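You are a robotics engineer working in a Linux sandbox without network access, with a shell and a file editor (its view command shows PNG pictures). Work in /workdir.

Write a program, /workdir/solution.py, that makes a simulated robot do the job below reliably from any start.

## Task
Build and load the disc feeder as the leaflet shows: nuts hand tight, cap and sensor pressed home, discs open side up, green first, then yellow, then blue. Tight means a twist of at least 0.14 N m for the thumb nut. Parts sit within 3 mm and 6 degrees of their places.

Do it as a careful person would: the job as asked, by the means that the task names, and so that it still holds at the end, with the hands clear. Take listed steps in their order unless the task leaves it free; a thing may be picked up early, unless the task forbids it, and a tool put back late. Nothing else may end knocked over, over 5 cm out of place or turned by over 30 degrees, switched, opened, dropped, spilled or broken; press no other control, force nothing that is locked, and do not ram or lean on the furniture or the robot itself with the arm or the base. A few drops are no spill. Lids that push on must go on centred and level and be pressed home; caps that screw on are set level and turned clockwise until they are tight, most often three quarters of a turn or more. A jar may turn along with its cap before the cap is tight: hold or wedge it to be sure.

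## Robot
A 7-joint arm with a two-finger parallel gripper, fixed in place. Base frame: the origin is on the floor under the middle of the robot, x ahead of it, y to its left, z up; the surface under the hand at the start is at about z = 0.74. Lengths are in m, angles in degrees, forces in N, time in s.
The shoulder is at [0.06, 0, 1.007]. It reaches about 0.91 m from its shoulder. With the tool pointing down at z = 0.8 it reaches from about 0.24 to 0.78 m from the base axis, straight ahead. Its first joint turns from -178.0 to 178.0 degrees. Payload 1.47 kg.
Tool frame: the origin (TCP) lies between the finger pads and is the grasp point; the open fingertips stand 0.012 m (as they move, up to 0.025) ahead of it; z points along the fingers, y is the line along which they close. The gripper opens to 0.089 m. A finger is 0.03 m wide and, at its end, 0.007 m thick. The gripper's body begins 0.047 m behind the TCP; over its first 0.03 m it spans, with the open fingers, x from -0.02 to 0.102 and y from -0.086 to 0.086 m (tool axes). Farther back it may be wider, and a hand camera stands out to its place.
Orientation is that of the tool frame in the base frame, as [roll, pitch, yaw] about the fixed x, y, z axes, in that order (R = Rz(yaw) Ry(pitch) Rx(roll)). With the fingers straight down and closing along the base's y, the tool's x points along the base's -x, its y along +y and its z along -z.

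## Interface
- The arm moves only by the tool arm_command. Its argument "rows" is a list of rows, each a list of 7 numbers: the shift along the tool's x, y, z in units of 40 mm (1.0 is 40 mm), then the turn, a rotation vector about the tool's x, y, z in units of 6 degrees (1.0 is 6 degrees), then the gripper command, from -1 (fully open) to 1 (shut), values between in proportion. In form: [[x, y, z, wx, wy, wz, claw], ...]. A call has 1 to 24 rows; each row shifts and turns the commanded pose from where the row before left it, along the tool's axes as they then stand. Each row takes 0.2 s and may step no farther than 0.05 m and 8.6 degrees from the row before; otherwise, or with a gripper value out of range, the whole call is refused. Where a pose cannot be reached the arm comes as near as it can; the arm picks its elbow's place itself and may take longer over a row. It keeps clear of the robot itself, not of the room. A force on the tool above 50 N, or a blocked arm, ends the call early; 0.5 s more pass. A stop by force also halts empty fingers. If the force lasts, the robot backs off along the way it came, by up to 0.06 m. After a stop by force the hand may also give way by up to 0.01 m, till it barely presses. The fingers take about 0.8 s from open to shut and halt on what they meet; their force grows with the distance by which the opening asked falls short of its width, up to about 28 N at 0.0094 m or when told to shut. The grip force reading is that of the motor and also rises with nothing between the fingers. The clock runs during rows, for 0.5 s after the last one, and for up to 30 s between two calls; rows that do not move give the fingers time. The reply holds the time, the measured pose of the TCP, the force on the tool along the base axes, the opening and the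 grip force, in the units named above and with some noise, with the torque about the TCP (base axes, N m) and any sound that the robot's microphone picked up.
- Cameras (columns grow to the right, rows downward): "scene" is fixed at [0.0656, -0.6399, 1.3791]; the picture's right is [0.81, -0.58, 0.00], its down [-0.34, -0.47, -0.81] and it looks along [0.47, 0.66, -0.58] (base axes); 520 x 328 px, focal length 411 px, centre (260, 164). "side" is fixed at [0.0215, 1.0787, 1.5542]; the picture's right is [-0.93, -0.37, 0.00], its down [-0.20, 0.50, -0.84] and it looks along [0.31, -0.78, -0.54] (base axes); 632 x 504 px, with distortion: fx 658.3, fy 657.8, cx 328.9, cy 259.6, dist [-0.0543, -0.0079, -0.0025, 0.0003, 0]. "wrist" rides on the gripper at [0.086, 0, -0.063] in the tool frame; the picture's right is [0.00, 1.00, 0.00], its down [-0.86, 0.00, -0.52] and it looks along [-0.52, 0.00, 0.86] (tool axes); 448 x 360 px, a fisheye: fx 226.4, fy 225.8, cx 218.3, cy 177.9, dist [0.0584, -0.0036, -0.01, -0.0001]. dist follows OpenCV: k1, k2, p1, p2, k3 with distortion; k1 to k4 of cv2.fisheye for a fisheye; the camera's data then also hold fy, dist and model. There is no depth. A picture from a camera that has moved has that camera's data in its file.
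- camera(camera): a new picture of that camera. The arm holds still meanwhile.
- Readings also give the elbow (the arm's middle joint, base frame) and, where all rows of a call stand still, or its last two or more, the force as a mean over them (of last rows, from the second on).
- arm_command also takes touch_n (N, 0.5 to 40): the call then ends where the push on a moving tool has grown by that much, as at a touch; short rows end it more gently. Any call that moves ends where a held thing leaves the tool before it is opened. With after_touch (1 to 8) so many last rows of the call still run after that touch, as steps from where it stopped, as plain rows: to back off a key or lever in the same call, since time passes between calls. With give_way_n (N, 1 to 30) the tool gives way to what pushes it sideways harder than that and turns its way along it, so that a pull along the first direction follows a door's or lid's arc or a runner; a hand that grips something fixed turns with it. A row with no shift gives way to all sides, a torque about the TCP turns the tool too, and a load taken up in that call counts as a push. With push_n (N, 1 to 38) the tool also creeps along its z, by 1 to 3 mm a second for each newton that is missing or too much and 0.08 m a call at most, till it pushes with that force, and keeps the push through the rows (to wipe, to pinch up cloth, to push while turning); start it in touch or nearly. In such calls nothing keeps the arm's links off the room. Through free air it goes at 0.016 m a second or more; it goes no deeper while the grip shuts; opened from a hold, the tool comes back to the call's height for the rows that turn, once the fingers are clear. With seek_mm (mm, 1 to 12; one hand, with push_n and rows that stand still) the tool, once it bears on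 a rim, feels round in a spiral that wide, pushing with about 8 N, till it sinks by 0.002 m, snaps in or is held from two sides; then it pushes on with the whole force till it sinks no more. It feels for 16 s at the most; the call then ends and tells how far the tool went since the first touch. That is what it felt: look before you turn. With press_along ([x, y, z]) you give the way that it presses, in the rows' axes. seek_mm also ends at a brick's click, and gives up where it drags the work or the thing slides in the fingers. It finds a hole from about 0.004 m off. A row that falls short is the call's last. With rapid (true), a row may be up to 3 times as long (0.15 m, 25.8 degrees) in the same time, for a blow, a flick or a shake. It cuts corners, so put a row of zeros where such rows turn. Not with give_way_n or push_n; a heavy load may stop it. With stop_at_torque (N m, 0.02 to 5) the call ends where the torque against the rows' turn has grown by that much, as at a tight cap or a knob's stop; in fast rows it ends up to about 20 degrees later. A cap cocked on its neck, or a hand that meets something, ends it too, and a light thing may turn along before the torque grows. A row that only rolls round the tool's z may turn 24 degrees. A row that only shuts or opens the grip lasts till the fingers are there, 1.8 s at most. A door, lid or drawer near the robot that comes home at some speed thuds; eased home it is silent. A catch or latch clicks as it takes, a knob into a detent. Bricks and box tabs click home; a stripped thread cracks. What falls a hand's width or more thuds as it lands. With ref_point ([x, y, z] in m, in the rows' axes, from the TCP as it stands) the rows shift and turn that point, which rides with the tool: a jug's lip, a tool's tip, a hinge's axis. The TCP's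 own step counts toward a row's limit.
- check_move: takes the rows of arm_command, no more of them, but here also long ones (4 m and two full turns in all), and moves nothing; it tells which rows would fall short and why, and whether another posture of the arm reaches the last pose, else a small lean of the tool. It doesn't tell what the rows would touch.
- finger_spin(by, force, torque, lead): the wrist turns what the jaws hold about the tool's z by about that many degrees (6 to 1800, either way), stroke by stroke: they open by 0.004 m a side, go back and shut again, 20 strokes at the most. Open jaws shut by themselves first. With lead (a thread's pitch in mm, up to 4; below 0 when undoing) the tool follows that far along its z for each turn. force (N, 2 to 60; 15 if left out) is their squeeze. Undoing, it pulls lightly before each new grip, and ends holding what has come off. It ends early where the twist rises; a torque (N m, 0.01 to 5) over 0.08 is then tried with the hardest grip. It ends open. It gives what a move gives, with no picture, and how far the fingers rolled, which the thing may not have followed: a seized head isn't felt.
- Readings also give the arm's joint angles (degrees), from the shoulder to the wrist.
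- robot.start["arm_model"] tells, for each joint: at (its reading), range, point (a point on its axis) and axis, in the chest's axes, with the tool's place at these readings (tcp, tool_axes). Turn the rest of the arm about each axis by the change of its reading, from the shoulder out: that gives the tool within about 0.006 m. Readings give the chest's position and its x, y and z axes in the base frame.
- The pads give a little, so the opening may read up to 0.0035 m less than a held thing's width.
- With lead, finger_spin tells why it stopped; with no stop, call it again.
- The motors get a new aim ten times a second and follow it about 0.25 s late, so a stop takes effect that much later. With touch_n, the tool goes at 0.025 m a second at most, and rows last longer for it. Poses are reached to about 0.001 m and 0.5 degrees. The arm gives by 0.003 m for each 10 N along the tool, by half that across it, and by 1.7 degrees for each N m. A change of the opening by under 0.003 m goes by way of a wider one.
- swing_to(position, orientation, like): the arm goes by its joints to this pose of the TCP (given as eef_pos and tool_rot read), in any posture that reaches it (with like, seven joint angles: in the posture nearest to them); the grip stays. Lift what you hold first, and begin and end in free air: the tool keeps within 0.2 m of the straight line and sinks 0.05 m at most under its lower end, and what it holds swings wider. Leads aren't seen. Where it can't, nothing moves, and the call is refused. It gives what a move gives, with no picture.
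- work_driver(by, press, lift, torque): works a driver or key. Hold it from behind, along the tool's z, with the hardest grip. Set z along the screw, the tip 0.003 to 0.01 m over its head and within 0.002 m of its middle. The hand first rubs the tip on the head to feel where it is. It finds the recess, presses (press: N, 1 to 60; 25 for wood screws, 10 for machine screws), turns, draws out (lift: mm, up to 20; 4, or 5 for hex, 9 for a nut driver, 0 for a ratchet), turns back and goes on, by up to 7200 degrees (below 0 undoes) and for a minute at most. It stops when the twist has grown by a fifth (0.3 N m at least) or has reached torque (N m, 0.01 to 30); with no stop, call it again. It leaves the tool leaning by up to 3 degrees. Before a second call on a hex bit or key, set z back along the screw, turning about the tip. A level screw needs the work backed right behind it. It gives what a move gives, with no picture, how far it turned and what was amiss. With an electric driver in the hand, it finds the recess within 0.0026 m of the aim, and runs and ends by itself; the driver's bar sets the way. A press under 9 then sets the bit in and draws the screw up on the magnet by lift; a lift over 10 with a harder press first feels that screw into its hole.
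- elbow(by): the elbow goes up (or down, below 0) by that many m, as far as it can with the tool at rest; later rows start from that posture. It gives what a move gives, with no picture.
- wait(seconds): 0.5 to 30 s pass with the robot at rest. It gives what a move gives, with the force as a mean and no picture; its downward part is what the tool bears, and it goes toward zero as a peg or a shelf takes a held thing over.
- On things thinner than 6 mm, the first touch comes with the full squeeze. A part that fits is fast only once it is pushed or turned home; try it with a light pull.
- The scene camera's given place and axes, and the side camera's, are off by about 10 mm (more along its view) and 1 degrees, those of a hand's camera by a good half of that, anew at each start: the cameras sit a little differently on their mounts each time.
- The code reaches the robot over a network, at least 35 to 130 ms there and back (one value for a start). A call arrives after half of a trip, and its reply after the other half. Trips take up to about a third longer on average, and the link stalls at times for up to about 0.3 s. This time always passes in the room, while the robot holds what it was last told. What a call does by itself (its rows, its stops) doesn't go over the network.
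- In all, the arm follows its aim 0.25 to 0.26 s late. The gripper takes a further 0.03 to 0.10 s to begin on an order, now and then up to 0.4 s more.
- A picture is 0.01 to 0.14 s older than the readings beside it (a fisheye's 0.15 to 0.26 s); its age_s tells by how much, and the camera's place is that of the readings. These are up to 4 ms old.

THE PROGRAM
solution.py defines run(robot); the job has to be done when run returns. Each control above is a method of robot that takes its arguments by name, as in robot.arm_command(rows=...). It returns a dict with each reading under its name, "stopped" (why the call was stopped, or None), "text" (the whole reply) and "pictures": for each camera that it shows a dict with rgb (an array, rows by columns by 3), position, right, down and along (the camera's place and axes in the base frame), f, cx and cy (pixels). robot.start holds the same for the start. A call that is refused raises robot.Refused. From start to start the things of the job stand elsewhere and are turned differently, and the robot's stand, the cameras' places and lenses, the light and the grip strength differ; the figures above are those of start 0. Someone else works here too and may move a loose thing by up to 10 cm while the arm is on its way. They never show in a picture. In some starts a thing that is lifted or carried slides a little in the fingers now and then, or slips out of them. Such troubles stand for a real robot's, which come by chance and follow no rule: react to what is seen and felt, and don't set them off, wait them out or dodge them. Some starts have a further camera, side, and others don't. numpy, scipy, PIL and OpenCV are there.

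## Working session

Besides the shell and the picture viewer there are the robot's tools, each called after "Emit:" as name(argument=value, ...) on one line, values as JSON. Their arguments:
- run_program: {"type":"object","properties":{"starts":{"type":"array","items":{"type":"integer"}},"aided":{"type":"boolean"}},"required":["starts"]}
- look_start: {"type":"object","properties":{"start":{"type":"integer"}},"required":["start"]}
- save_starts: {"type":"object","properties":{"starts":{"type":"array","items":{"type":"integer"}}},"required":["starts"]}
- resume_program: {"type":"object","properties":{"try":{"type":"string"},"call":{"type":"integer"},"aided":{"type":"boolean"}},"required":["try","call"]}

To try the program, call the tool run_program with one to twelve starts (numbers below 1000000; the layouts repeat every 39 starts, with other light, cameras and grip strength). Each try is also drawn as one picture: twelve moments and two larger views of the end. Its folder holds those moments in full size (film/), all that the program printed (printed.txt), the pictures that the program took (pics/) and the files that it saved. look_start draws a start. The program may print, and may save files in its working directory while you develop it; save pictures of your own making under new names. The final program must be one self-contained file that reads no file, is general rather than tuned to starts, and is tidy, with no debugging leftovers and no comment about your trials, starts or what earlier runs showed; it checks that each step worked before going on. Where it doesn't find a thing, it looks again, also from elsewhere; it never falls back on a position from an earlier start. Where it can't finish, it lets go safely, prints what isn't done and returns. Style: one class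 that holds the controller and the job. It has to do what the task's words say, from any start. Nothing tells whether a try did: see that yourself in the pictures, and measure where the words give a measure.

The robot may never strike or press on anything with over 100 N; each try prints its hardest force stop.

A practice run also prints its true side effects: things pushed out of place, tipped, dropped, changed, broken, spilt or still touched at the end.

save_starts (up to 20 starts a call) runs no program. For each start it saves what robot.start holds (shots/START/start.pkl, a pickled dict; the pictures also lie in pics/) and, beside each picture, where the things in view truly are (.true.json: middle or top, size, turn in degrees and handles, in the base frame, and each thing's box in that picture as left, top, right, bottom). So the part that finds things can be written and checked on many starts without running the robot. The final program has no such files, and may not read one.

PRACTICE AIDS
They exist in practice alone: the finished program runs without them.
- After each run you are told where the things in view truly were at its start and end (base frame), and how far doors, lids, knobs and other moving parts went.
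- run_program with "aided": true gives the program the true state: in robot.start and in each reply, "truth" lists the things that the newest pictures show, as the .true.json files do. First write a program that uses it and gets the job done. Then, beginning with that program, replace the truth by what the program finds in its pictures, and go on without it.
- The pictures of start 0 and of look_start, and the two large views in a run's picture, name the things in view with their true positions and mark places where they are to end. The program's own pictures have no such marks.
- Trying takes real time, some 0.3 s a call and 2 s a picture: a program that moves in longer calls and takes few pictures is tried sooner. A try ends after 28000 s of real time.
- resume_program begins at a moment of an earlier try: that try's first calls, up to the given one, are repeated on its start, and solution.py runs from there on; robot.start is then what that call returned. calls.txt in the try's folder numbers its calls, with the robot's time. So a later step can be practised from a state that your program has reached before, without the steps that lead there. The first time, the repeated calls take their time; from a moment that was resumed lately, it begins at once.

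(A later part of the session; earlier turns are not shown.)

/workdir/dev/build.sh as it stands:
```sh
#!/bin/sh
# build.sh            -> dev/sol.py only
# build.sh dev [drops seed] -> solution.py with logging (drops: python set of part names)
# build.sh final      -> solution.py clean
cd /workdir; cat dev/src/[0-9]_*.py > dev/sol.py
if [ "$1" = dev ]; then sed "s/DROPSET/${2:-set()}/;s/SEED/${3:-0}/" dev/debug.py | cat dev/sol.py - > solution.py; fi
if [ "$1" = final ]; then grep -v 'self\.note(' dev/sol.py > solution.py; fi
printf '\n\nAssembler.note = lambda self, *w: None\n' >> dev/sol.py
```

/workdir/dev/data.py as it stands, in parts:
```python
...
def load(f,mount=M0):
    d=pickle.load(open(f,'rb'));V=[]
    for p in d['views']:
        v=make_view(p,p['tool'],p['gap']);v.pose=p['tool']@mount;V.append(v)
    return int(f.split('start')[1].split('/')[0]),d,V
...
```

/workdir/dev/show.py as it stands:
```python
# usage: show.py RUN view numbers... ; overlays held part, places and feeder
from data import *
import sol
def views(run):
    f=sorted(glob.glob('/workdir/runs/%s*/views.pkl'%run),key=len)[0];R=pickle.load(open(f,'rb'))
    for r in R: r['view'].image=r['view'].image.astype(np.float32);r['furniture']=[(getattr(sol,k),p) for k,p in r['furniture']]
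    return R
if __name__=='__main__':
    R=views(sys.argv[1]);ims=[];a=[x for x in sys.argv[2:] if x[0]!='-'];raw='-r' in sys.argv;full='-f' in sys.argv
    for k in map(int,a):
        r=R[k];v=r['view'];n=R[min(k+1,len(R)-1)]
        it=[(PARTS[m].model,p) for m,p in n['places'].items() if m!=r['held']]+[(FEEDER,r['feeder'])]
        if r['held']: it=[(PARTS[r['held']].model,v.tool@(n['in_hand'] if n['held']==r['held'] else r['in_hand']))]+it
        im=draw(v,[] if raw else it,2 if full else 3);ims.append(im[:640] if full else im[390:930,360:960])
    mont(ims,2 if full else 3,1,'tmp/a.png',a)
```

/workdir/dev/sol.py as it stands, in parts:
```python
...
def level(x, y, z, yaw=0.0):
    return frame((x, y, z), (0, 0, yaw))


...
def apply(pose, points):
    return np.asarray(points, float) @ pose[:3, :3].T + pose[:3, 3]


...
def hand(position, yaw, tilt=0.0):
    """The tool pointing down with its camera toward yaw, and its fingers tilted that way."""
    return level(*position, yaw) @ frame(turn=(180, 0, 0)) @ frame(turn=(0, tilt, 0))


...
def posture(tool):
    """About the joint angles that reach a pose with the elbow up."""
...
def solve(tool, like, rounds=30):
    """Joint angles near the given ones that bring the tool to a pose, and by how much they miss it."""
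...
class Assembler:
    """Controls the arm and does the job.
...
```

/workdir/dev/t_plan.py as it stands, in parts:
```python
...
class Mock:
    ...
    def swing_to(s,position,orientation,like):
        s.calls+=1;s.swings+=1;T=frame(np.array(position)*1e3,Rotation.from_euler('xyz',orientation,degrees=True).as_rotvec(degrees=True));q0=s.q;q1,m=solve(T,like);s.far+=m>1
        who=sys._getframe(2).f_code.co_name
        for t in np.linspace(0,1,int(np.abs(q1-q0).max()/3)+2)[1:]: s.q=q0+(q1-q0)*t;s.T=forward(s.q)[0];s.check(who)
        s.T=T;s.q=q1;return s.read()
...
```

View /workdir/tmp/a.png

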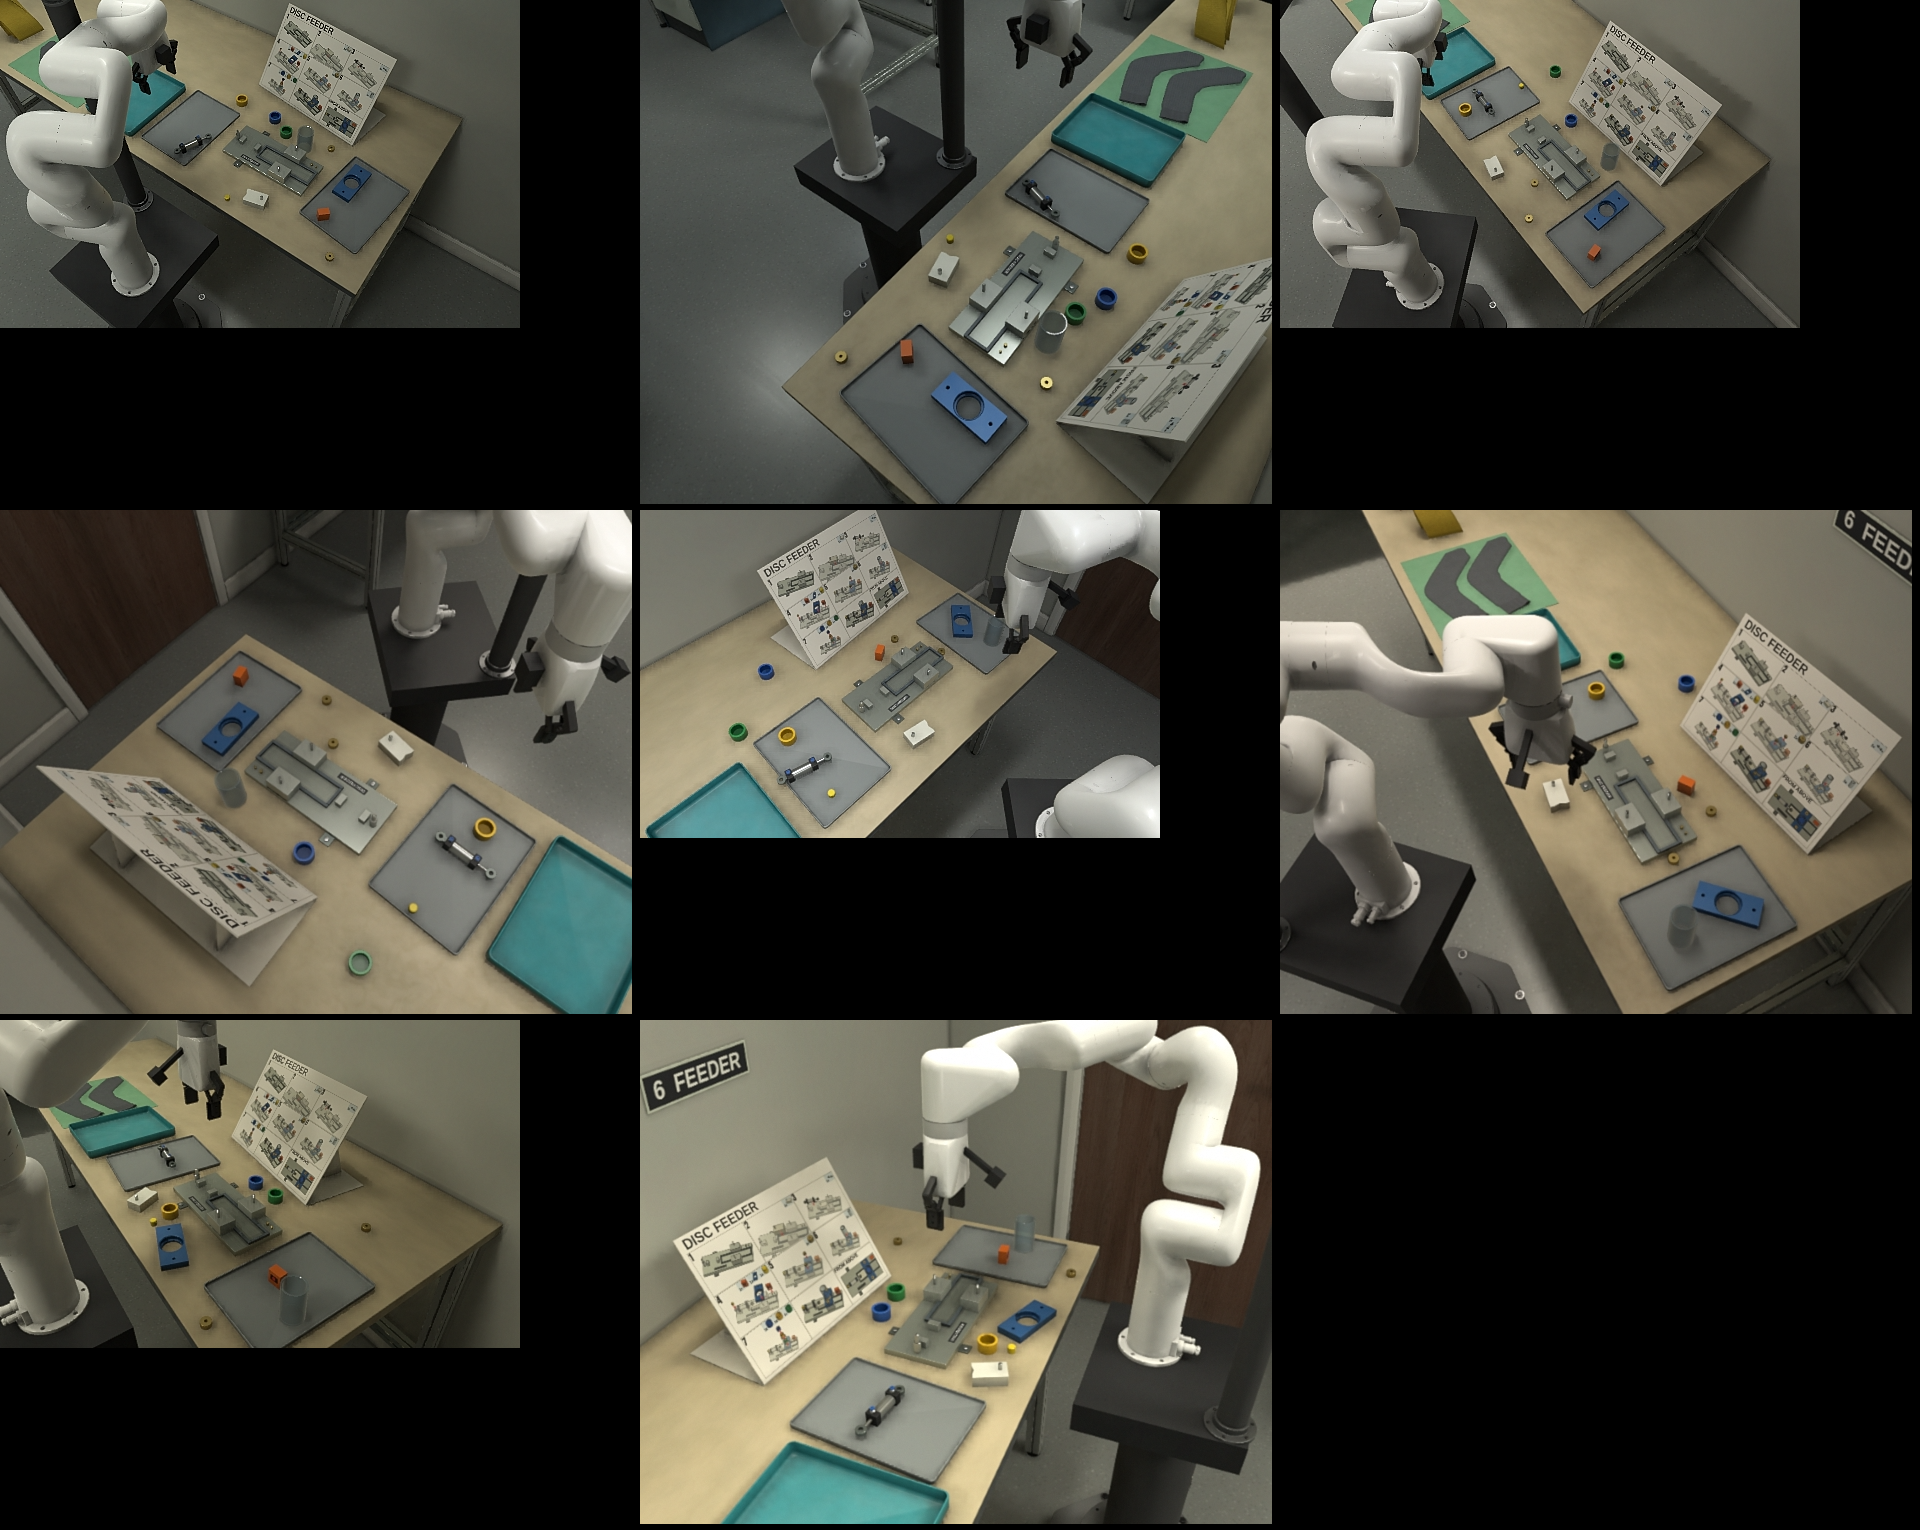

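```bash
cd /workdir && python3 - <<'EOF'
import json,numpy as np
def hit(f,u,v,z=0.745):
    c=json.load(open(f));d=np.array(c['along'])+np.array(c['right'])*(u-c['cx'])/c['f']+np.array(c['down'])*(v-c['cy'])/c['f'];p=np.array(c['position']);return p+d*(z-p[2])/d[2]
print(hit('shots/4/pics/000_scene.json',142,203),hit('shots/4/pics/000_side.json',315,157),hit('shots/18/pics/000_side.json',497,152),hit('shots/0/pics/000_side.json',590,402))
print(hit('shots/4/pics/000_side.json',218,165))
EOF
cat > dev/exp5.py <<'EOF'
def run(robot):
    A=Assembler(robot)
    def go(az,r,z,tilt=0,twist=0,j3=0):
        T=hand(apply(level(60,0,0,az),(r,0,z)),az+twist,tilt);like=posture(T);like[2]=j3;q,m=solve(T,like)
        e=Rotation.from_matrix(T[:3,:3]).as_euler('xyz',degrees=True)
        if m>1: return 'x'
        try: r=robot.swing_to(position=(T[:3,3]/1e3).tolist(),orientation=e.tolist(),like=q.tolist())
        except robot.Refused as x: return None
        return np.round(r['joint angles']).astype(int).tolist(),round(float(np.abs(np.array(r['joint angles'])-q).max()))
    print(go(100,400,1090))
    for r,z,tilt in ((300,900,0),(450,900,0),(600,900,0),(700,900,0),(450,1090,8),(550,1090,8),(650,1090,30),(400,820,0)):
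        go(100,r,z,tilt);last=None
        for az in range(104,142,4):
            x=go(az,r,z,tilt)
            if x is None or x=='x' or x[1]>15: print(r,z,tilt,'az',az,x,'last',last);break
            last=x
        else: print(r,z,tilt,'all',last)
        go(100,r,z,tilt);go(100,400,1090)
EOF
dev/build.sh; cat dev/sol.py dev/exp5.py > solution.py
```

```text
[-0.07693549  0.18338507  0.745     ] [-0.10149321  0.16171075  0.745     ] [-0.1224505   0.16302453  0.745     ] [-0.09471463  0.15851665  0.745     ]
[ 0.06518336 -0.01010631  0.745     ]
```

Emit:
run_program(starts=[4])

```text
start 4: the program ran to its end; ended at 73 s after 65 calls; force stops 0; side effects: none; picture: runs/028_start4/film.png
truly, at the start (base frame, m): pusher block middle [0.184, 0.368, 0.759], turned -166.0 degrees; air cylinder middle [-0.104, 0.421, 0.761], turned 68.0 degrees; magazine bridge middle [0.385, 0.584, 0.752], turned -4.0 degrees; magazine tube middle [0.19, 0.625, 0.78], turned -46.0 degrees; test disc middle [0.112, 0.638, 0.752], turned 94.0 degrees; test disc middle [-0.096, 0.671, 0.752], turned 30.0 degrees; test disc middle [0.045, 0.67, 0.752], turned 75.0 degrees; light sensor middle [0.374, 0.433, 0.761], turned -137.0 degrees; thumb nut middle [0.453, 0.337, 0.746], turned 117.0 degrees; thumb nut middle [0.265, 0.668, 0.746], turned 159.0 degrees; pivot cap middle [0.111, 0.326, 0.748], turned 87.0 degrees; kitting tray middle [-0.166, 0.484, 0.746], turned -2.0 degrees; linen tray middle [-0.405, 0.468, 0.755], turned 0.0 degrees
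truly, at the end (base frame, m): pusher block middle [0.184, 0.368, 0.759], turned -166.0 degrees; air cylinder middle [-0.104, 0.421, 0.761], turned 68.0 degrees; magazine bridge middle [0.385, 0.584, 0.752], turned -4.0 degrees; magazine tube middle [0.19, 0.625, 0.78], turned -46.0 degrees; test disc middle [0.112, 0.638, 0.752], turned 94.0 degrees; test disc middle [-0.096, 0.671, 0.752], turned 30.0 degrees; test disc middle [0.045, 0.67, 0.752], turned 75.0 degrees; light sensor middle [0.374, 0.433, 0.761], turned -137.0 degrees; thumb nut middle [0.453, 0.337, 0.746], turned 117.0 degrees; thumb nut middle [0.265, 0.668, 0.746], turned 159.0 degrees; pivot cap middle [0.111, 0.326, 0.748], turned 87.0 degrees; kitting tray middle [-0.166, 0.484, 0.746], turned -2.0 degrees
([98, -15, 1, 113, 0, 82, 0], 2)
300 900 0 az 112 None last ([106, -29, 2, 156, 1, 53, -1], 2)
450 900 0 az 116 None last ([98, 1, 14, 128, 0, 52, 0], 14)
600 900 0 az 124 None last ([116, 28, 5, 90, -2, 62, 2], 5)
700 900 0 az 140 None last ([135, 57, 3, 42, -3, 81, 1], 3)
450 1090 8 az 120 None last ([109, -12, 6, 112, 1, 72, -1], 7)
550 1090 8 az 116 None last ([112, 8, 0, 90, 0, 75, 0], 0)
650 1090 30 az 116 None last ([109, 12, 3, 94, -1, 44, 0], 3)
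400 820 0 az 116 None last ([98, 2, 14, 142, 0, 36, 0], 14)
```

```bash
cd /workdir; for s in 46 76 52 70 50; do grep -A4 "seek_mm" runs/027_start$s/log.txt | sed 's/ J \[[^]]*\]//;s/  */ /g' | cut -c1-190 | head -24; done
```

```text
203 press<seat<put 6 {'push_n': 25, 'seek_mm': 3} [585.9 288.8 792.5] F [-0.5 -0.7 0.5] gap 32.0 STOP stopped in row 6: it sank and bears again, or is held from two sides; the commanded pose
 # seek [-0.22 0.27 -0.34] True
204 set_fingers<release<put 2 [585.9 288.7 792.5] F [0.2 0.8 0.5] gap 40.8 
205 release<put<install 4 [586.3 289.4 822.6] F [-0.1 -0.3 -0.8] gap 40.8 
206 install<work<run 3 [586.1 288.7 847. ] F [-0.4 0.2 0. ] gap 88.7 
--
271 press<seat<put 6 {'push_n': 25, 'seek_mm': 3} [366.7 443.5 813.1] F [-0.6 0.1 -1.2] gap 16.0 STOP stopped in row 6: it sank and bears again, or is held from two sides; the commanded pose
 # seek [-0.76 -0.11 -2.2 ] True
272 set_fingers<release<put 2 [366.7 443.5 813.1] F [0. 0. 0.8] gap 25.1 
273 release<put<install 3 [366.6 443.2 834.4] F [-1.3 -0.6 -0.2] gap 25.1 
274 install<work<run 3 [367.5 444.2 858.4] F [ 0.8 -0.2 0.7] gap 88.4 
190 press<seat<put 6 {'push_n': 25, 'seek_mm': 3} [692.1 112.4 793. ] F [ 1.2 0.8 -0.1] gap 20.0 STOP stopped in row 6: it sank and bears again, or is held from two sides; the commanded pose
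 # seek [ 0.23 0.08 -0.47] True
191 set_fingers<release<put 2 [692.1 112.4 793. ] F [ 0.5 -0.8 -0.2] gap 29.3 
192 release<put<install 4 [691.6 110.4 823.2] F [ 0. -0.5 -0.3] gap 29.3 
193 install<work<run 3 [692. 111.5 847.8] F [0.1 0.2 1.1] gap 88.4 
--
264 press<seat<put 6 {'push_n': 25, 'seek_mm': 3} [472.7 267. 811.3] F [-0.3 -0.3 0. ] gap 15.6 STOP stopped in row 6: it sank and bears again, or is held from two sides; the commanded pose 
 # seek [ 0.2 -0.2 -3.13] False
265 put<install<work 4 [473.2 266.3 838.6] F [-0.5 0.4 0.3] gap 15.6 
266 travel<bring<put [472.6 266.8 857.6] F [ 0.2 -0.7 0. ] gap 15.6 dev 0
267 travel<bring<put [472.8 266.8 857.4] F [ 0.9 0.2 -0.5] gap 15.6 dev 1
--
315 press<seat<put 6 {'push_n': 25, 'seek_mm': 3} [472.3 267.3 811. ] F [1.4 0.5 0. ] gap 15.6 STOP stopped in row 6: it sank and bears again, or is held from two sides; the commanded pose i
 # seek [-1.79 0.32 -2.51] True
316 set_fingers<release<put 2 [472.3 267.3 810.9] F [ 0. 0.6 -0.6] gap 24.6 
317 release<put<install 3 [471.3 268.4 833.8] F [-0.3 0.5 -0.1] gap 24.6 
318 install<work<run 3 [471.3 268.2 857.9] F [0.9 0.7 0.2] gap 88.6 
229 press<seat<put 6 {'push_n': 25, 'seek_mm': 3} [295.2 444.2 812.7] F [ 1. -0.2 0.5] gap 15.7 STOP stopped in row 6: it sank and bears again, or is held from two sides; the commanded pose 
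 # seek [-0.86 0.22 -0.8 ] True
230 set_fingers<release<put 2 [295.2 444.2 812.7] F [-0.3 -0.2 -0.2] gap 24.5 
231 release<put<install 3 [294.2 444.6 836. ] F [ 0.5 0.5 -0.1] gap 24.5 
232 install<work<run 3 [295.1 444.9 860.7] F [-0.4 -0.5 -0.1] gap 88.7 
267 press<seat<put 6 {'push_n': 25, 'seek_mm': 3} [472.9 156.6 811.3] F [ 0.2 -0.7 1.2] gap 15.5 STOP stopped in row 6: it sank and bears again, or is held from two sides; the commanded pose
 # seek [-0.27 -0.25 -2.08] False
268 put<install<work 4 [472.7 156. 838.5] F [-0.1 -0.3 -0.2] gap 15.5 
269 travel<bring<put [472.6 155. 856.2] F [ 0. -0.3 -0.2] gap 15.5 dev 1
270 travel<bring<put [472.4 155. 857. ] F [-1.4 0.2 0.6] gap 15.5 dev 7
--
314 press<seat<put 6 {'push_n': 25, 'seek_mm': 3} [472.9 155.9 811. ] F [ 0.8 -0.6 0.5] gap 15.5 STOP stopped in row 6: it sank and bears again, or is held from two sides; the commanded pose
 # seek [-0.58 0.41 -2.44] True
315 set_fingers<release<put 2 [472.9 155.9 811. ] F [0.1 0.2 0.8] gap 24.7 
316 release<put<install 3 [472.4 157. 832.7] F [ 0.2 -0.6 0.5] gap 24.7 
317 install<work<run 3 [472. 157.1 858. ] F [ 0. -0.4 0.4] gap 88.3 
163 press<seat<put 6 {'push_n': 25, 'seek_mm': 3} [482.8 316.7 800.6] F [-0.4 -2.2 5.4] gap 32.1 
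 # seek [-2.08 6.68 7.37] False
164 put<install<work 3 [478.1 325.9 813.5] F [ 0.4 0.2 -0.1] gap 32.1 
165 travel<bring<put [480.2 325. 828.7] F [ 0.6 -0.3 -1.1] gap 32.1 dev 0
166 travel<bring<put [480. 324.7 829.7] F [ 0.5 -0.3 -0.6] gap 32.1 dev 1
--
174 press<seat<put 6 {'push_n': 25, 'seek_mm': 3} [479.1 321.7 798.8] F [-3.3 -4.9 24.2] gap 32.1 
 # seek [-0.66 -0.21 5.46] False
175 put<install<work 3 [475.4 323.1 802.4] F [-0.7 0.1 -0.3] gap 32.1 
 # MISHAP sensor the arm fell short
177 recover<install<work 2 {'touch_n': 15} [477. 322. 812.8] F [ 0.8 0.5 -0.8] gap 32.1 
--
187 press<seat<put 6 {'push_n': 25, 'seek_mm': 3} [480.3 323.2 798.9] F [-5.7 -0.8 7.2] gap 32.1 
 # seek [-0.45 0.12 5.48] False
188 put<install<work 3 [482.4 322.9 813.9] F [-0.4 0.2 0.1] gap 32.1 
189 travel<bring<put [480.4 325.3 829.2] F [ 0.9 -0.3 0. ] gap 32.1 dev 1
190 travel<bring<put [480.4 325.3 829.2] F [0.9 0. 0.3] gap 32.1 dev 1
--
199 press<seat<put 6 {'push_n': 25, 'seek_mm': 3} [479. 323.1 799.2] F [ 0.8 -2.6 6.6] gap 32.1 
 # seek [-0.91 -0.04 5.86] False
200 put<install<work 3 [476.7 325.5 810.6] F [-0.4 -0.1 -0.1] gap 32.1 
201 travel<park<install [479.6 324.8 829.3] F [ 0.1 -0.2 0.7] gap 32.1 dev 0
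202 travel<park<install [483.5 314.3 824.7] F [-0.3 0.2 -0.9] gap 32.1 dev 0
--
```

```bash
cd /workdir && sed -n '/install sensor/,/install bridge/p' runs/027_start50/log.txt | grep -v "travel<\|  view" | sed 's/ J \[[^]]*\]//;s/  */ /g' | cut -c1-170; sed -n '/install cap/,/install first/p' runs/027_start70/log.txt | grep -v "travel<\|  view" | sed 's/ J \[[^]]*\]//;s/  */ /g' | cut -c1-170 | tail -52
```

```text
== install sensor cpu 67
 # settle sensor 0.67 53.06 rival 0.54 34.81 lean 0.00 90.00 [ 0.39 -0.42 -0.03]
 # newest 0.67
 # grip [-0. -0. 38.77] [-127.28 -127.28 -0. ] 32 20 twist -13.91 lean 0.00
137 set_fingers<reach_for<approach 2 [267.9 218.3 854.4] F [ 0.4 -1. -0.6] gap 52.0 
 # settle sensor 0.54 39.63 rival 0.45 12.45 lean 0.00 0.00 [-0.04 -0.03 0.07]
 # newest 0.44
142 pick<install<work [268.1 217.7 809.2] F [-0.2 0.6 -0.7] gap 52.0 dev 0
143 pick<install<work 4 {'touch_n': 6} [268.1 217.3 778.8] F [ 0. -0.1 -0.1] gap 52.0 
144 set_fingers<pick<install 2 [268.1 217.2 778.8] F [ 1. -0.6 0.4] gap 32.1 
 # gripped 0.09 [-0.16 0.07 -0. ] [-0.35 -0.44 -0.14]
147 pick<install<work 3 {'touch_n': 14} [268.1 217.8 791.6] F [ 0.3 -0.2 -0.3] gap 32.1 
 # hold 0.82 [-0.01 0.01 0.31] [-0. -0.01 0. ] 
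 # hold 0.95 [-0.7 0.06 0.61] [-0.02 -0.61 -0. ] <
159 bring<put<install [480.3 324.6 804.4] F [-0.8 -0.6 0.2] gap 32.1 dev 2
 # hold 0.89 [-0. 0.02 0.03] [-0. 0. 0.] <
 # hold 0.90 [0.02 0.05 0.03] [-0.02 0.05 -0. ] 
162 press<seat<put 10 {'push_n': 6} [480.3 324.4 799.5] F [-3.1 -1.3 5.4] gap 32.1 
 # seat [-0.25 0.06 6.01] False
163 press<seat<put 6 {'push_n': 25, 'seek_mm': 3} [482.8 316.7 800.6] F [-0.4 -2.2 5.4] gap 32.1 
 # seek [-2.08 6.68 7.37] False
164 put<install<work 3 [478.1 325.9 813.5] F [ 0.4 0.2 -0.1] gap 32.1 
 # hold 0.96 [-0. 0.01 -0.05] [-0. -0. -0.] <
 # hold 0.96 [-0.05 0.02 -0.05] [ 0. -0.08 -0.01] 
170 bring<put<install [480. 324.8 804.4] F [ 0.1 -0.4 -0.7] gap 32.1 dev 2
 # hold 0.89 [0. 0.01 0.02] [-0. 0. -0.] <
 # hold 0.91 [0.01 0.03 0.04] [-0. 0.05 -0.01] 
173 press<seat<put 10 {'push_n': 6} [480.3 324.5 799.3] F [-2.1 -1.8 3.4] gap 32.1 
 # seat [-0.18 0.17 5.85] False
174 press<seat<put 6 {'push_n': 25, 'seek_mm': 3} [479.1 321.7 798.8] F [-3.3 -4.9 24.2] gap 32.1 
 # seek [-0.66 -0.21 5.46] False
175 put<install<work 3 [475.4 323.1 802.4] F [-0.7 0.1 -0.3] gap 32.1 
 # MISHAP sensor the arm fell short
177 recover<install<work 2 {'touch_n': 15} [477. 322. 812.8] F [ 0.8 0.5 -0.8] gap 32.1 
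 # hold 0.96 [-0. 0. -0.06] [ 0. -0. -0.] <
 # hold 0.96 [-0.03 0.01 -0.04] [ 0.01 -0.02 -0.01] 
183 bring<put<install [479.9 324.4 804.1] F [ 0.8 0. -0.4] gap 32.1 dev 2
 # hold 0.87 [-0. 0.01 0.05] [ 0. 0. -0.] <
 # hold 0.87 [0.02 0.02 0.08] [ 0.01 0.11 -0.02] 
186 press<seat<put 10 {'push_n': 6} [480.3 324.5 799.4] F [-1.5 -1.6 3.3] gap 32.1 
 # seat [-0.27 0.18 5.96] False
187 press<seat<put 6 {'push_n': 25, 'seek_mm': 3} [480.3 323.2 798.9] F [-5.7 -0.8 7.2] gap 32.1 
 # seek [-0.45 0.12 5.48] False
188 put<install<work 3 [482.4 322.9 813.9] F [-0.4 0.2 0.1] gap 32.1 
 # hold 0.97 [-0. -0. -0.06] [ 0. -0. -0.] <
 # hold 0.97 [-0.03 -0. -0.04] [ 0.02 -0. -0.01] 
195 bring<put<install [480.2 325.2 804.4] F [-0.4 0.1 0.1] gap 32.1 dev 1
 # hold 0.89 [ 0. 0. -0.] [ 0. 0. -0.] <
 # hold 0.89 [ 0.05 0.01 -0.01] [ 0.01 0.09 -0.01] 
198 press<seat<put 10 {'push_n': 6} [479.9 324.3 799.2] F [-2.4 -1.5 6.2] gap 32.1 
 # seat [-0.46 0.04 5.83] False
199 press<seat<put 6 {'push_n': 25, 'seek_mm': 3} [479. 323.1 799.2] F [ 0.8 -2.6 6.6] gap 32.1 
 # seek [-0.91 -0.04 5.86] False
200 put<install<work 3 [476.7 325.5 810.6] F [-0.4 -0.1 -0.1] gap 32.1 
 # hold 0.93 [ 0. 0. -0.01] [0. 0. 0.] <
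 # hold 0.93 [ 0.03 0. -0.06] [ 0. -0.05 0. ] 
 # park [486.4 55.36 783.85] lean 0.00 part lean 0.61
210 park<install<work 5 {'touch_n': 3} [486.1 55.7 783.5] F [-0.2 -0.7 -0.3] gap 32.1 
211 set_fingers<release<park 2 [486.1 55.7 783.6] F [ 0. -0.3 0.2] gap 45.9 
212 release<park<install 3 [485.9 55.6 812.5] F [-0.7 0. -0.4] gap 45.9 
216 set_fingers<hover<approach 2 [485.9 55.7 857.9] F [-1. -0.4 0.1] gap 88.4 
 # settle sensor 0.88 69.33 rival 0.83 172.88 lean 0.00 0.01 [ 1. 0.1 -0.14]
 # newest 0.83
 # grip [ 0. -0. 39.19] [-180. -0. -0.] 20 20 twist 89.70 lean 0.01
219 set_fingers<reach_for<approach 2 [485.9 55.7 857.9] F [-0.2 -0.3 -0.2] gap 40.7 
 # settle sensor 0.87 142.77 rival 0.64 83.12 lean 0.01 90.00 [-0.36 0.05 -0.46]
 # newest 0.89
224 pick<install<work [486.3 55.6 813.2] F [-0.7 -0.1 0.2] gap 40.7 dev 0
225 pick<install<work 4 {'touch_n': 6} [486. 55.2 782.1] F [-0.4 -0.3 0.3] gap 40.7 
226 set_fingers<pick<install 2 [486. 55.2 782.2] F [-0.9 0.4 0.7] gap 19.9 
 # gripped 0.80 [ 0.43 0.27 -0.01] [-0.41 -0.43 -0.94]
229 pick<install<work 3 {'touch_n': 14} [487.1 55.7 794.6] F [-0.3 -0.4 0.1] gap 19.9 
 # hold 0.87 [ 0. -0.01 -0.07] [ 0. 0. -0.] <
 # hold 0.87 [-0.01 -0.03 -0.08] [ 0.02 -0.05 -0.01] 
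237 bring<put<install [480.2 325.4 803. ] F [0. 0.4 0.1] gap 19.9 dev 2
 # hold 0.86 [ 0. -0. 0.01] [0. 0. 0.] <
 # hold 0.86 [ 0.06 -0.01 -0.01] [0.01 0.1 0. ] 
240 press<seat<put 10 {'push_n': 6} [479.9 324.9 792.4] F [-2.9 -1.6 7.4] gap 19.9 heard: snap
 # seat [ 0.31 0.36 -0.01] True
241 set_fingers<release<put 2 [479.8 324.8 792.4] F [-0.1 0. -1. ] gap 28.6 
242 release<put<install 4 [480.2 325.3 820.7] F [-0.1 -0.4 -0.3] gap 28.6 
243 install<work<run 3 [480.1 325. 845.9] F [ 0. -0.7 0. ] gap 88.5 
 # home sensor 0.91 [-0.11 -0.16 -0.49 0.63]
== install bridge cpu 85
243 set_fingers<reach_for<approach 2 [284.3 -45.4 834.5] F [-0.4 -0.3 0.4] gap 35.6 
 # settle cap 0.66 21.38 rival 0.39 2.00 lean 0.01 90.00 [-0.07 -0.15 0.04]
 # newest 0.63
247 pick<install<work [284.4 -45.3 790. ] F [-0.1 0.8 0.1] gap 35.6 dev 0
248 pick<install<work 3 {'touch_n': 6} [283.5 -45.5 767.3] F [-0.4 -0.7 0.1] gap 35.6 
249 set_fingers<pick<install 2 [283.6 -45.5 767.5] F [ 0. 0.1 -1. ] gap 15.5 
 # gripped 0.44 [-0.18 0.08 -0. ] [-0.68 -0.07 -0.58]
252 pick<install<work 3 {'touch_n': 14} [284.3 -45.2 780.4] F [ 0.4 -0.5 0.6] gap 15.5 
 # hold 0.55 [-0. -0. 0.35] [-0. 0. 0.] <
 # hold 0.58 [-0.13 0.06 0.86] [-0.01 2.42 0. ] 
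263 bring<put<install [473.2 155.6 826.5] F [0.2 0.3 0.7] gap 15.5 dev 2
 # hold 0.50 [-0. 0. 0.08] [-0. 0. 0.] <
 # hold 0.51 [0.19 0.05 0.24] [-0.01 2.19 0. ] 
266 press<seat<put 11 {'push_n': 6} [473.5 155.9 815.7] F [-1.2 -0.4 5.9] gap 15.5 
 # seat [-0.44 -0.86 2.08] False
267 press<seat<put 6 {'push_n': 25, 'seek_mm': 3} [472.9 156.6 811.3] F [ 0.2 -0.7 1.2] gap 15.5 STOP stopped in row 6: it sank and bears again, or is held from two sides
 # seek [-0.27 -0.25 -2.08] False
268 put<install<work 4 [472.7 156. 838.5] F [-0.1 -0.3 -0.2] gap 15.5 
 # hold 0.53 [ 0.01 -0.02 -3.06] [-0. 0. 0.] <
 # hold 0.54 [-0.05 -0.06 -2.98] [-0. 0.09 0. ] 
 # hold 0.53 [-0. 0.01 -0.1 ] [ 0. 0. -0.] 
 # hold 0.60 [-0.49 0.07 0.64] [-0. 1.4 0. ] <
 # park [467.08 271.57 769.71] lean 0.00 part lean 1.40
283 park<install<work 5 {'touch_n': 3} [466.5 270.5 769.2] F [-0.4 0.1 0.1] gap 15.5 
284 set_fingers<release<park 2 [466.4 271.4 769.2] F [ 0.9 -0.5 -0.4] gap 30.2 
285 release<park<install 3 [465.9 272.3 793.6] F [-1.1 0. -0.9] gap 30.2 
289 set_fingers<hover<approach 2 [476.1 277.1 837.6] F [ 0. 0.3 -0.3] gap 88.9 
 # settle cap 0.88 35.60 rival 0.56 17.34 lean 0.00 90.00 [ 0.3 0.3 -0.01]
 # newest 0.88
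 # grip [-6. -0. 28.19] [-166.3 68.88 0. ] 16 20 twist 0.06 lean 0.00
292 set_fingers<reach_for<approach 2 [476.1 277.1 837.6] F [-0.6 0.3 0.5] gap 36.4 
 # settle cap 0.75 33.97 rival 0.50 16.40 lean 0.00 90.00 [-0.08 0.04 0.05]
 # newest 0.67
297 pick<install<work [476.3 277.1 792.8] F [ 0.3 -0.5 0.4] gap 36.4 dev 0
298 pick<install<work 3 {'touch_n': 6} [476.7 277.4 771.1] F [ 0.9 0.3 -0.3] gap 36.4 
299 set_fingers<pick<install 2 [476.7 277.4 771.1] F [-0.6 0.1 0.4] gap 15.5 
 # gripped 0.41 [-0.68 0.05 0. ] [ 0.14 0.16 -0.15]
302 pick<install<work 4 {'touch_n': 14} [476.7 277.4 783.5] F [-0.2 0.7 -0.4] gap 15.5 
 # hold 0.48 [0. 0.02 0.5 ] [-0. 0. -0.] 
 # hold 0.61 [0.67 0.06 0.21] [-0.01 2.96 -0. ] <
310 bring<put<install [473.1 156.7 826.8] F [ 0.4 0.4 -0.6] gap 15.5 dev 4
 # hold 0.54 [-0. 0.02 -0.08] [-0. 0. -0.] <
 # hold 0.54 [ 0.06 0.08 -0.06] [-0. 0.34 -0. ] 
313 press<seat<put 11 {'push_n': 6} [473.2 156. 814.8] F [-0.3 -3. 6.5] gap 15.5 
 # seat [-0.77 0.6 1.38] False
314 press<seat<put 6 {'push_n': 25, 'seek_mm': 3} [472.9 155.9 811. ] F [ 0.8 -0.6 0.5] gap 15.5 STOP stopped in row 6: it sank and bears again, or is held from two sides
 # seek [-0.58 0.41 -2.44] True
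315 set_fingers<release<put 2 [472.9 155.9 811. ] F [0.1 0.2 0.8] gap 24.7 
316 release<put<install 3 [472.4 157. 832.7] F [ 0.2 -0.6 0.5] gap 24.7 
317 install<work<run 3 [472. 157.1 858. ] F [ 0. -0.4 0.4] gap 88.3 
 # home cap 0.81 [-0.15 0.53 1.6 0.35]
== install first nut cpu 140
```

```bash
cd /workdir && sed -n '/install sensor/,/install bridge/p' runs/027_start50/log.txt | grep "  view" | head -6; cd dev; cat crop.py; grep -h -A1 "install sensor" ../runs/02[0167]*/log.txt >/dev/null; for f in ../runs/02[0167]*/log.txt; do echo $(echo $f | cut -d/ -f3) $(sed -n '/install sensor/,/install bridge/p' $f | grep "# seat\|# seek" | head -3) '|' $(sed -n '/install cap/,/install first/p' $f | grep "# seat\|# seek" | head -4); done | sed 's/# //g'
```

```text
  view 26 inspect<approach<install
  view 27 inspect<approach<install
  view 28 pick<install<_install2
  view 29 check_hold<bring<put
  view 30 check_hold<bring<put
  view 31 check_hold<bring<put
# crop.py out RUN:view:name ... raw|overlay close crops round a part
from show import *
def crop(v,T,model,S=6,half=45,over=True,gain=1.3):
    c=apply(T,(model.low+model.high)/2);uv=project(v,apply(inverse(v.pose),c))[0]
    im=cv2.resize(np.clip(v.image[:,:,::-1]*gain,0,255).astype(np.uint8),None,fx=S,fy=S,interpolation=cv2.INTER_CUBIC)
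    if over:
        f=match_edges(v,model,T,[],1.5)
        if f is not None:
            for q,o,k in zip(project(v,f.points)[0],f.offset,f.sharpness):
                x,y=np.round((q+0.5)*S-0.5).astype(int);im[y:y+2,x:x+2]=(0,255,0) if abs(o)<0.6 and k>.2 else (0,0,255)
    im=cv2.copyMakeBorder(im,half*S,half*S,half*S,half*S,0);x,y=(uv*S).astype(int)
    return im[y:y+2*half*S,x:x+2*half*S]
def part_views(R,name,who=('pick','check_hold')):
    out=[]
    for k,r in enumerate(R):
        n=R[min(k+1,len(R)-1)];v=r['view']
        if r['who'] not in who: continue
        if r['held']==name: T=v.tool@(n['in_hand'] if n['held']==name else r['in_hand'])
        elif r['held'] is None and name in n['places'] and name not in r['fitted'] and distance(n['places'][name],v.tool)<25: T=n['places'][name]
        else: continue
        out.append((k,v,T))
    return out
if __name__=='__main__':
    ims=[];name=sys.argv[1];half=int(sys.argv[2])
    for run in sys.argv[3:]:
        if run[0]=='-': continue
        for k,v,T in part_views(views(run),name)[:4]:
            ims.append(crop(v,T,PARTS[name].model,max(2,220//half),half,'-r' not in sys.argv))
    mont(ims,4,1,'tmp/a.png')
020_start1 seat [-0.17 -0.05 -0.04] True | seat [-1.04 0.26 2.05] False seek [-1.01 0.05 0.59] True
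020_start12 seat [1.15 0.11 7.75] False seek [ 4.93 -2.03 7.6 ] False seat [0.93 0.62 7.85] False | seat [-0.72 0.41 2.1 ] False seek [ 0.27 0.29 -0.42] True
020_start27 seat [0.24 0.24 0.22] True |
020_start34 seat [-0.25 -0.28 -0.38] True | seat [-0.58 0.52 2.23] False seek [ 0.89 0.04 -3.45] True
020_start37 seat [ 0.1 0.06 -0. ] True | seat [-0.61 -0.6 1.54] False seek [-0.98 -0.17 0.39] True
020_start9 seat [-0.11 -0.13 0.53] True | seat [-0.8 -0.17 1.83] False seek [-0.7 0.15 0.33] True
021_start1 seat [-0.01 -0.37 2.96] False seek [ 0.3 -0.53 0.36] True | seat [-0.5 -0.95 1.32] False seek [-0.6 -0.7 0.3] True
021_start12 seat [0.14 0.34 0.09] True | seat [0.27 0.65 1.77] False seek [ 0.08 0.38 -2.54] True
021_start27 seat [-0.29 -0.21 5.36] False seek [-0.35 -0.17 -0.74] True | seat [-0.2 0.46 1.36] False seek [ 0.02 0.15 -1.75] True
021_start37 seat [-0.52 0.24 -0.47] True | seat [-1. -0.58 1.18] False seek [-1.11 -0.51 -0.02] True
026_start10 seat [-0.48 0.16 -0.28] True | seat [-0.14 -0.78 1.33] False seek [-0.3 -0.17 -1.37] True
026_start12 seat [-0.08 -0.12 -0.42] True | seat [-0.96 0.21 0.61] False seek [-1.09 -0.08 -0.44] True
026_start14 seat [-0.41 0.11 -0.68] True | seat [-0.16 -0.36 1.47] False seek [ 0.25 -0.06 0.44] True
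026_start17 seat [-0.11 -0.23 -0.28] True | seat [-1.15 0.26 1.06] False seek [-1.02 0. -0.64] True
026_start2 seat [-0.47 0.2 -0.41] True | seat [-0.53 0.73 1.9 ] False seek [-0.93 -0.01 -3.14] False seat [-1.5 0.11 3.2 ] False seek [-1.97 -0.08 -2.54] False
026_start7 seat [-0.35 0.3 -0.26] True | seat [-1.56 0.49 2.74] False seek [-1.27 0.63 -2.97] True
027_start42 seat [-0.08 0.57 -0.26] True | seat [-0.1 0.43 1.61] False seek [-0.08 0.11 -2.74] True
027_start43 |
027_start44 seat [-0.13 0.02 -0.16] True | seat [-0.38 -0.52 1.31] False seek [-0.61 -0.28 -2.69] True
027_start46 seat [-0.01 0.13 0.86] False seek [-0.22 0.27 -0.34] True | seat [-0.63 -0.43 1.27] False seek [-0.76 -0.11 -2.2 ] True
027_start47 seat [0.07 0.28 0.77] True | seat [-0.27 0.52 1.69] False seek [ 0.14 -0.27 -3.4 ] True
027_start50 seat [-0.25 0.06 6.01] False seek [-2.08 6.68 7.37] False seat [-0.18 0.17 5.85] False | seat [-0.12 0.68 1.78] False seek [-0.12 -0.01 -0.34] True
027_start52 seat [-0.48 -0.23 -0.66] True | seat [-0.59 0.58 1.02] False seek [-0.86 0.22 -0.8 ] True
027_start54 seat [ 0.64 -0.29 0.44] True | seat [-0.57 -0.47 1.46] False seek [-0.73 0.17 0.03] True
027_start57 seat [-0.19 0.17 5.46] False seek [-0.27 0.66 -0.54] True | seat [ 0.45 -0.37 1.69] False seek [-0.48 0.37 -1.34] True
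027_start60 seat [-0.22 0.56 -0.28] True | seat [0.07 0.85 2.1 ] False seek [ 0.13 0.26 -3.26] True
027_start70 seat [ 0.74 -0.19 -0.08] True | seat [-0.44 -0.86 2.08] False seek [-0.27 -0.25 -2.08] False seat [-0.77 0.6 1.38] False seek [-0.58 0.41 -2.44] True
027_start76 seat [ 0.38 -0.46 5.93] False seek [ 0.23 0.08 -0.47] True | seat [-0.01 -0.47 2.34] False seek [ 0.2 -0.2 -3.13] False seat [-1.66 0.52 0.81] False seek [-1.79 0.32 -2.51] True
```

```bash
cd /workdir/dev && OMP_NUM_THREADS=1 python3 show.py 027_start50 26 27 28 29 -f -r
```

```text
(no output)
```

View /workdir/tmp/a.png

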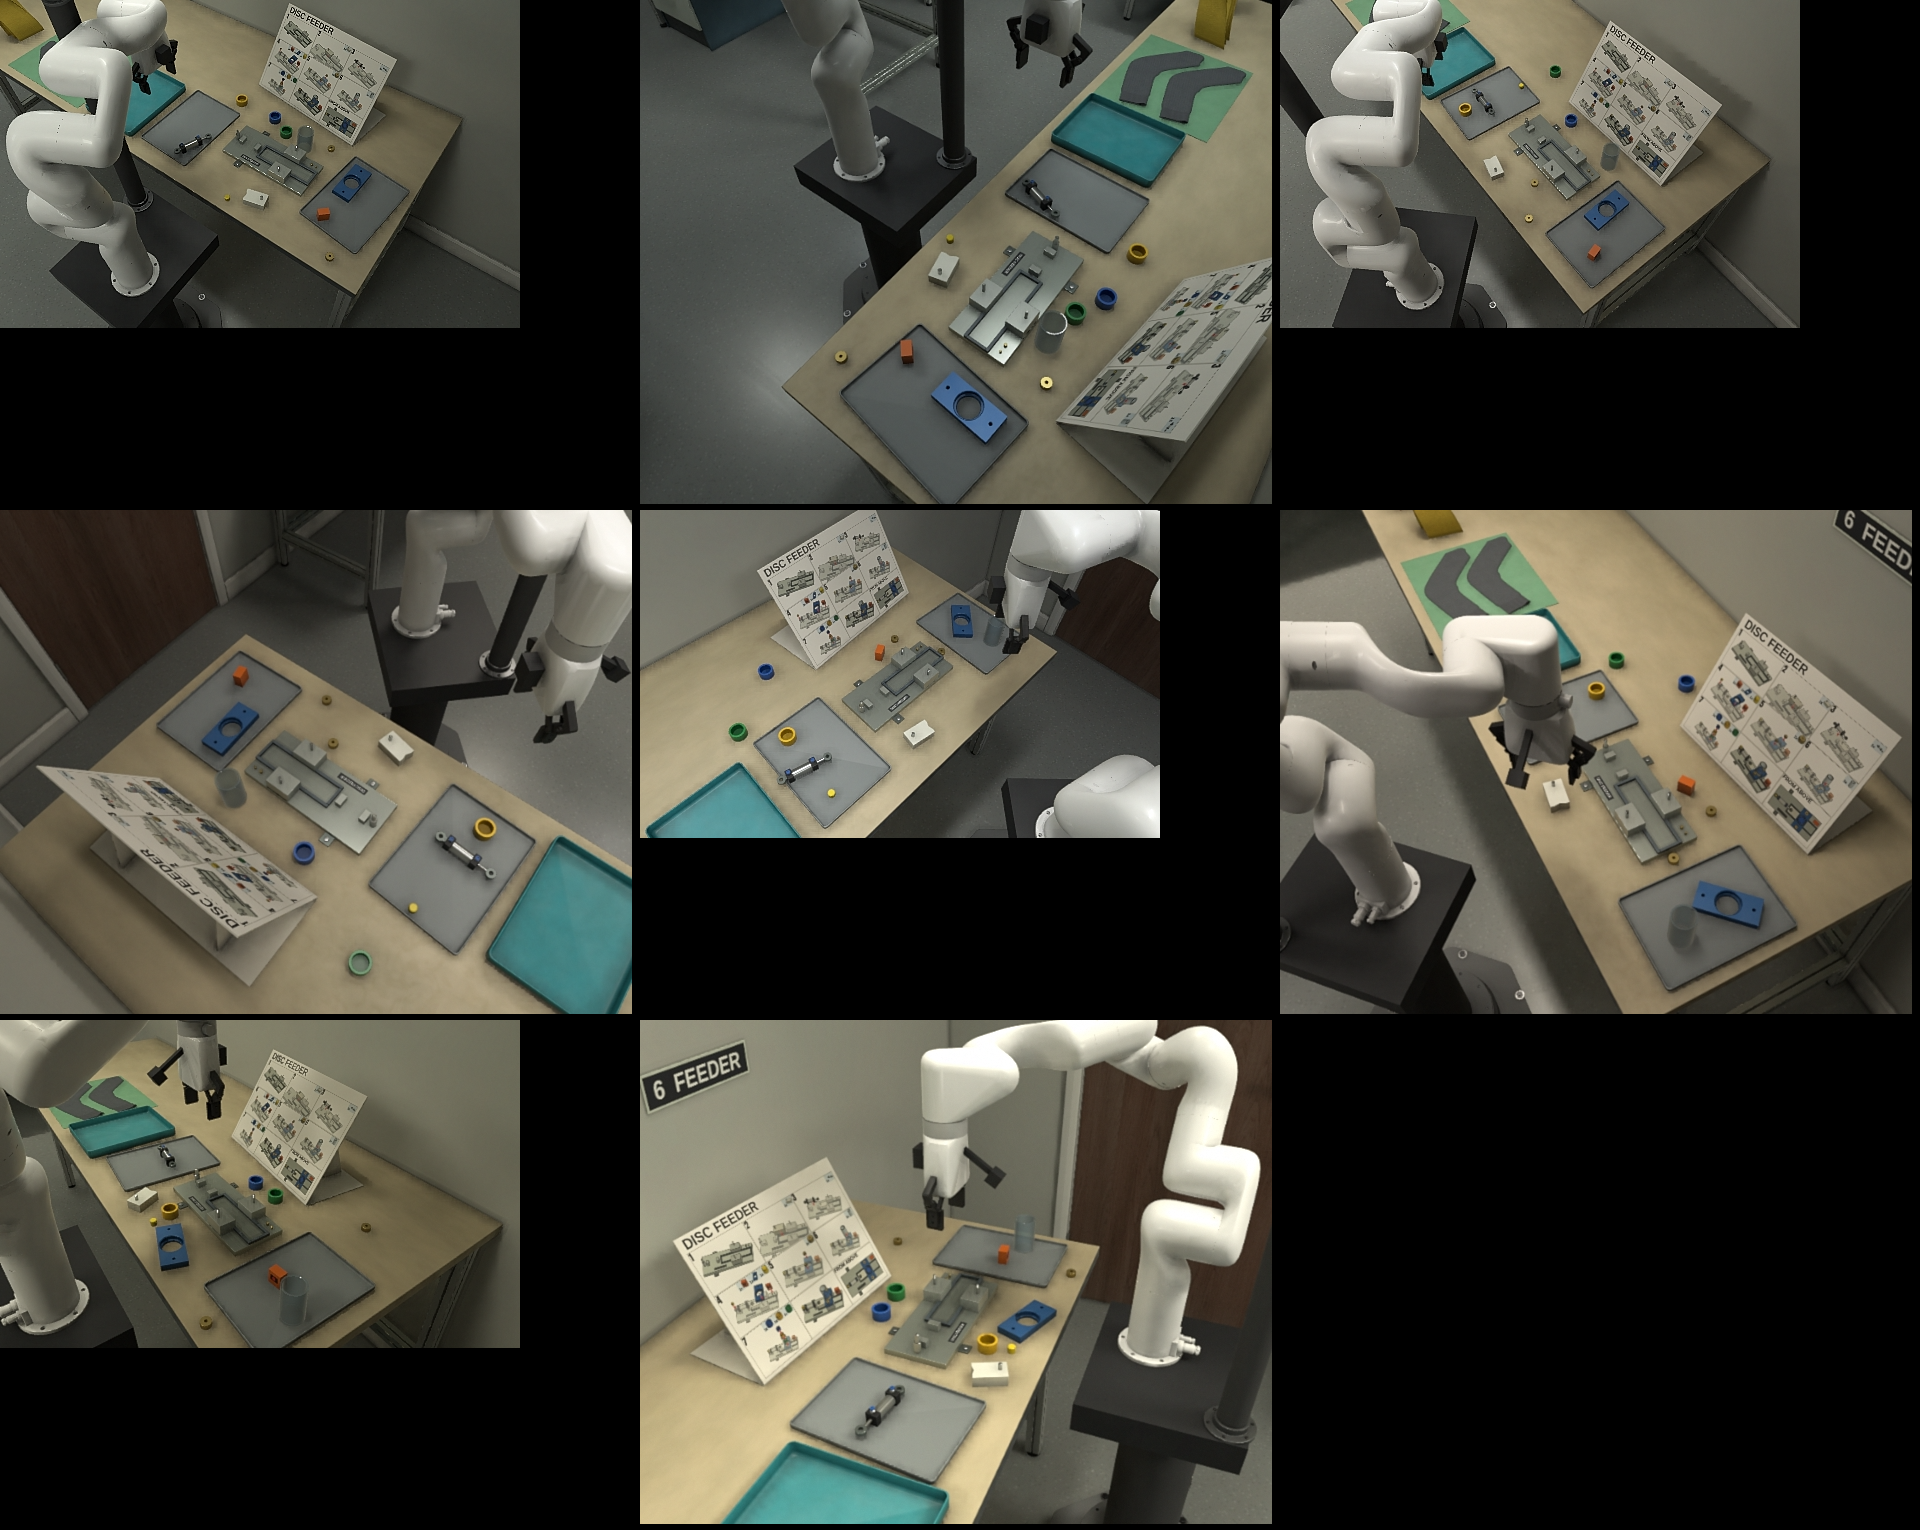

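```bash
cd /workdir && OMP_NUM_THREADS=1 python3 dev/show.py 027_start50 26 27 28 29 -r && ls -la tmp/a.png
```

```text
-rw-r--r-- 1 agent agent 1090839 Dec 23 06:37 tmp/a.png
```

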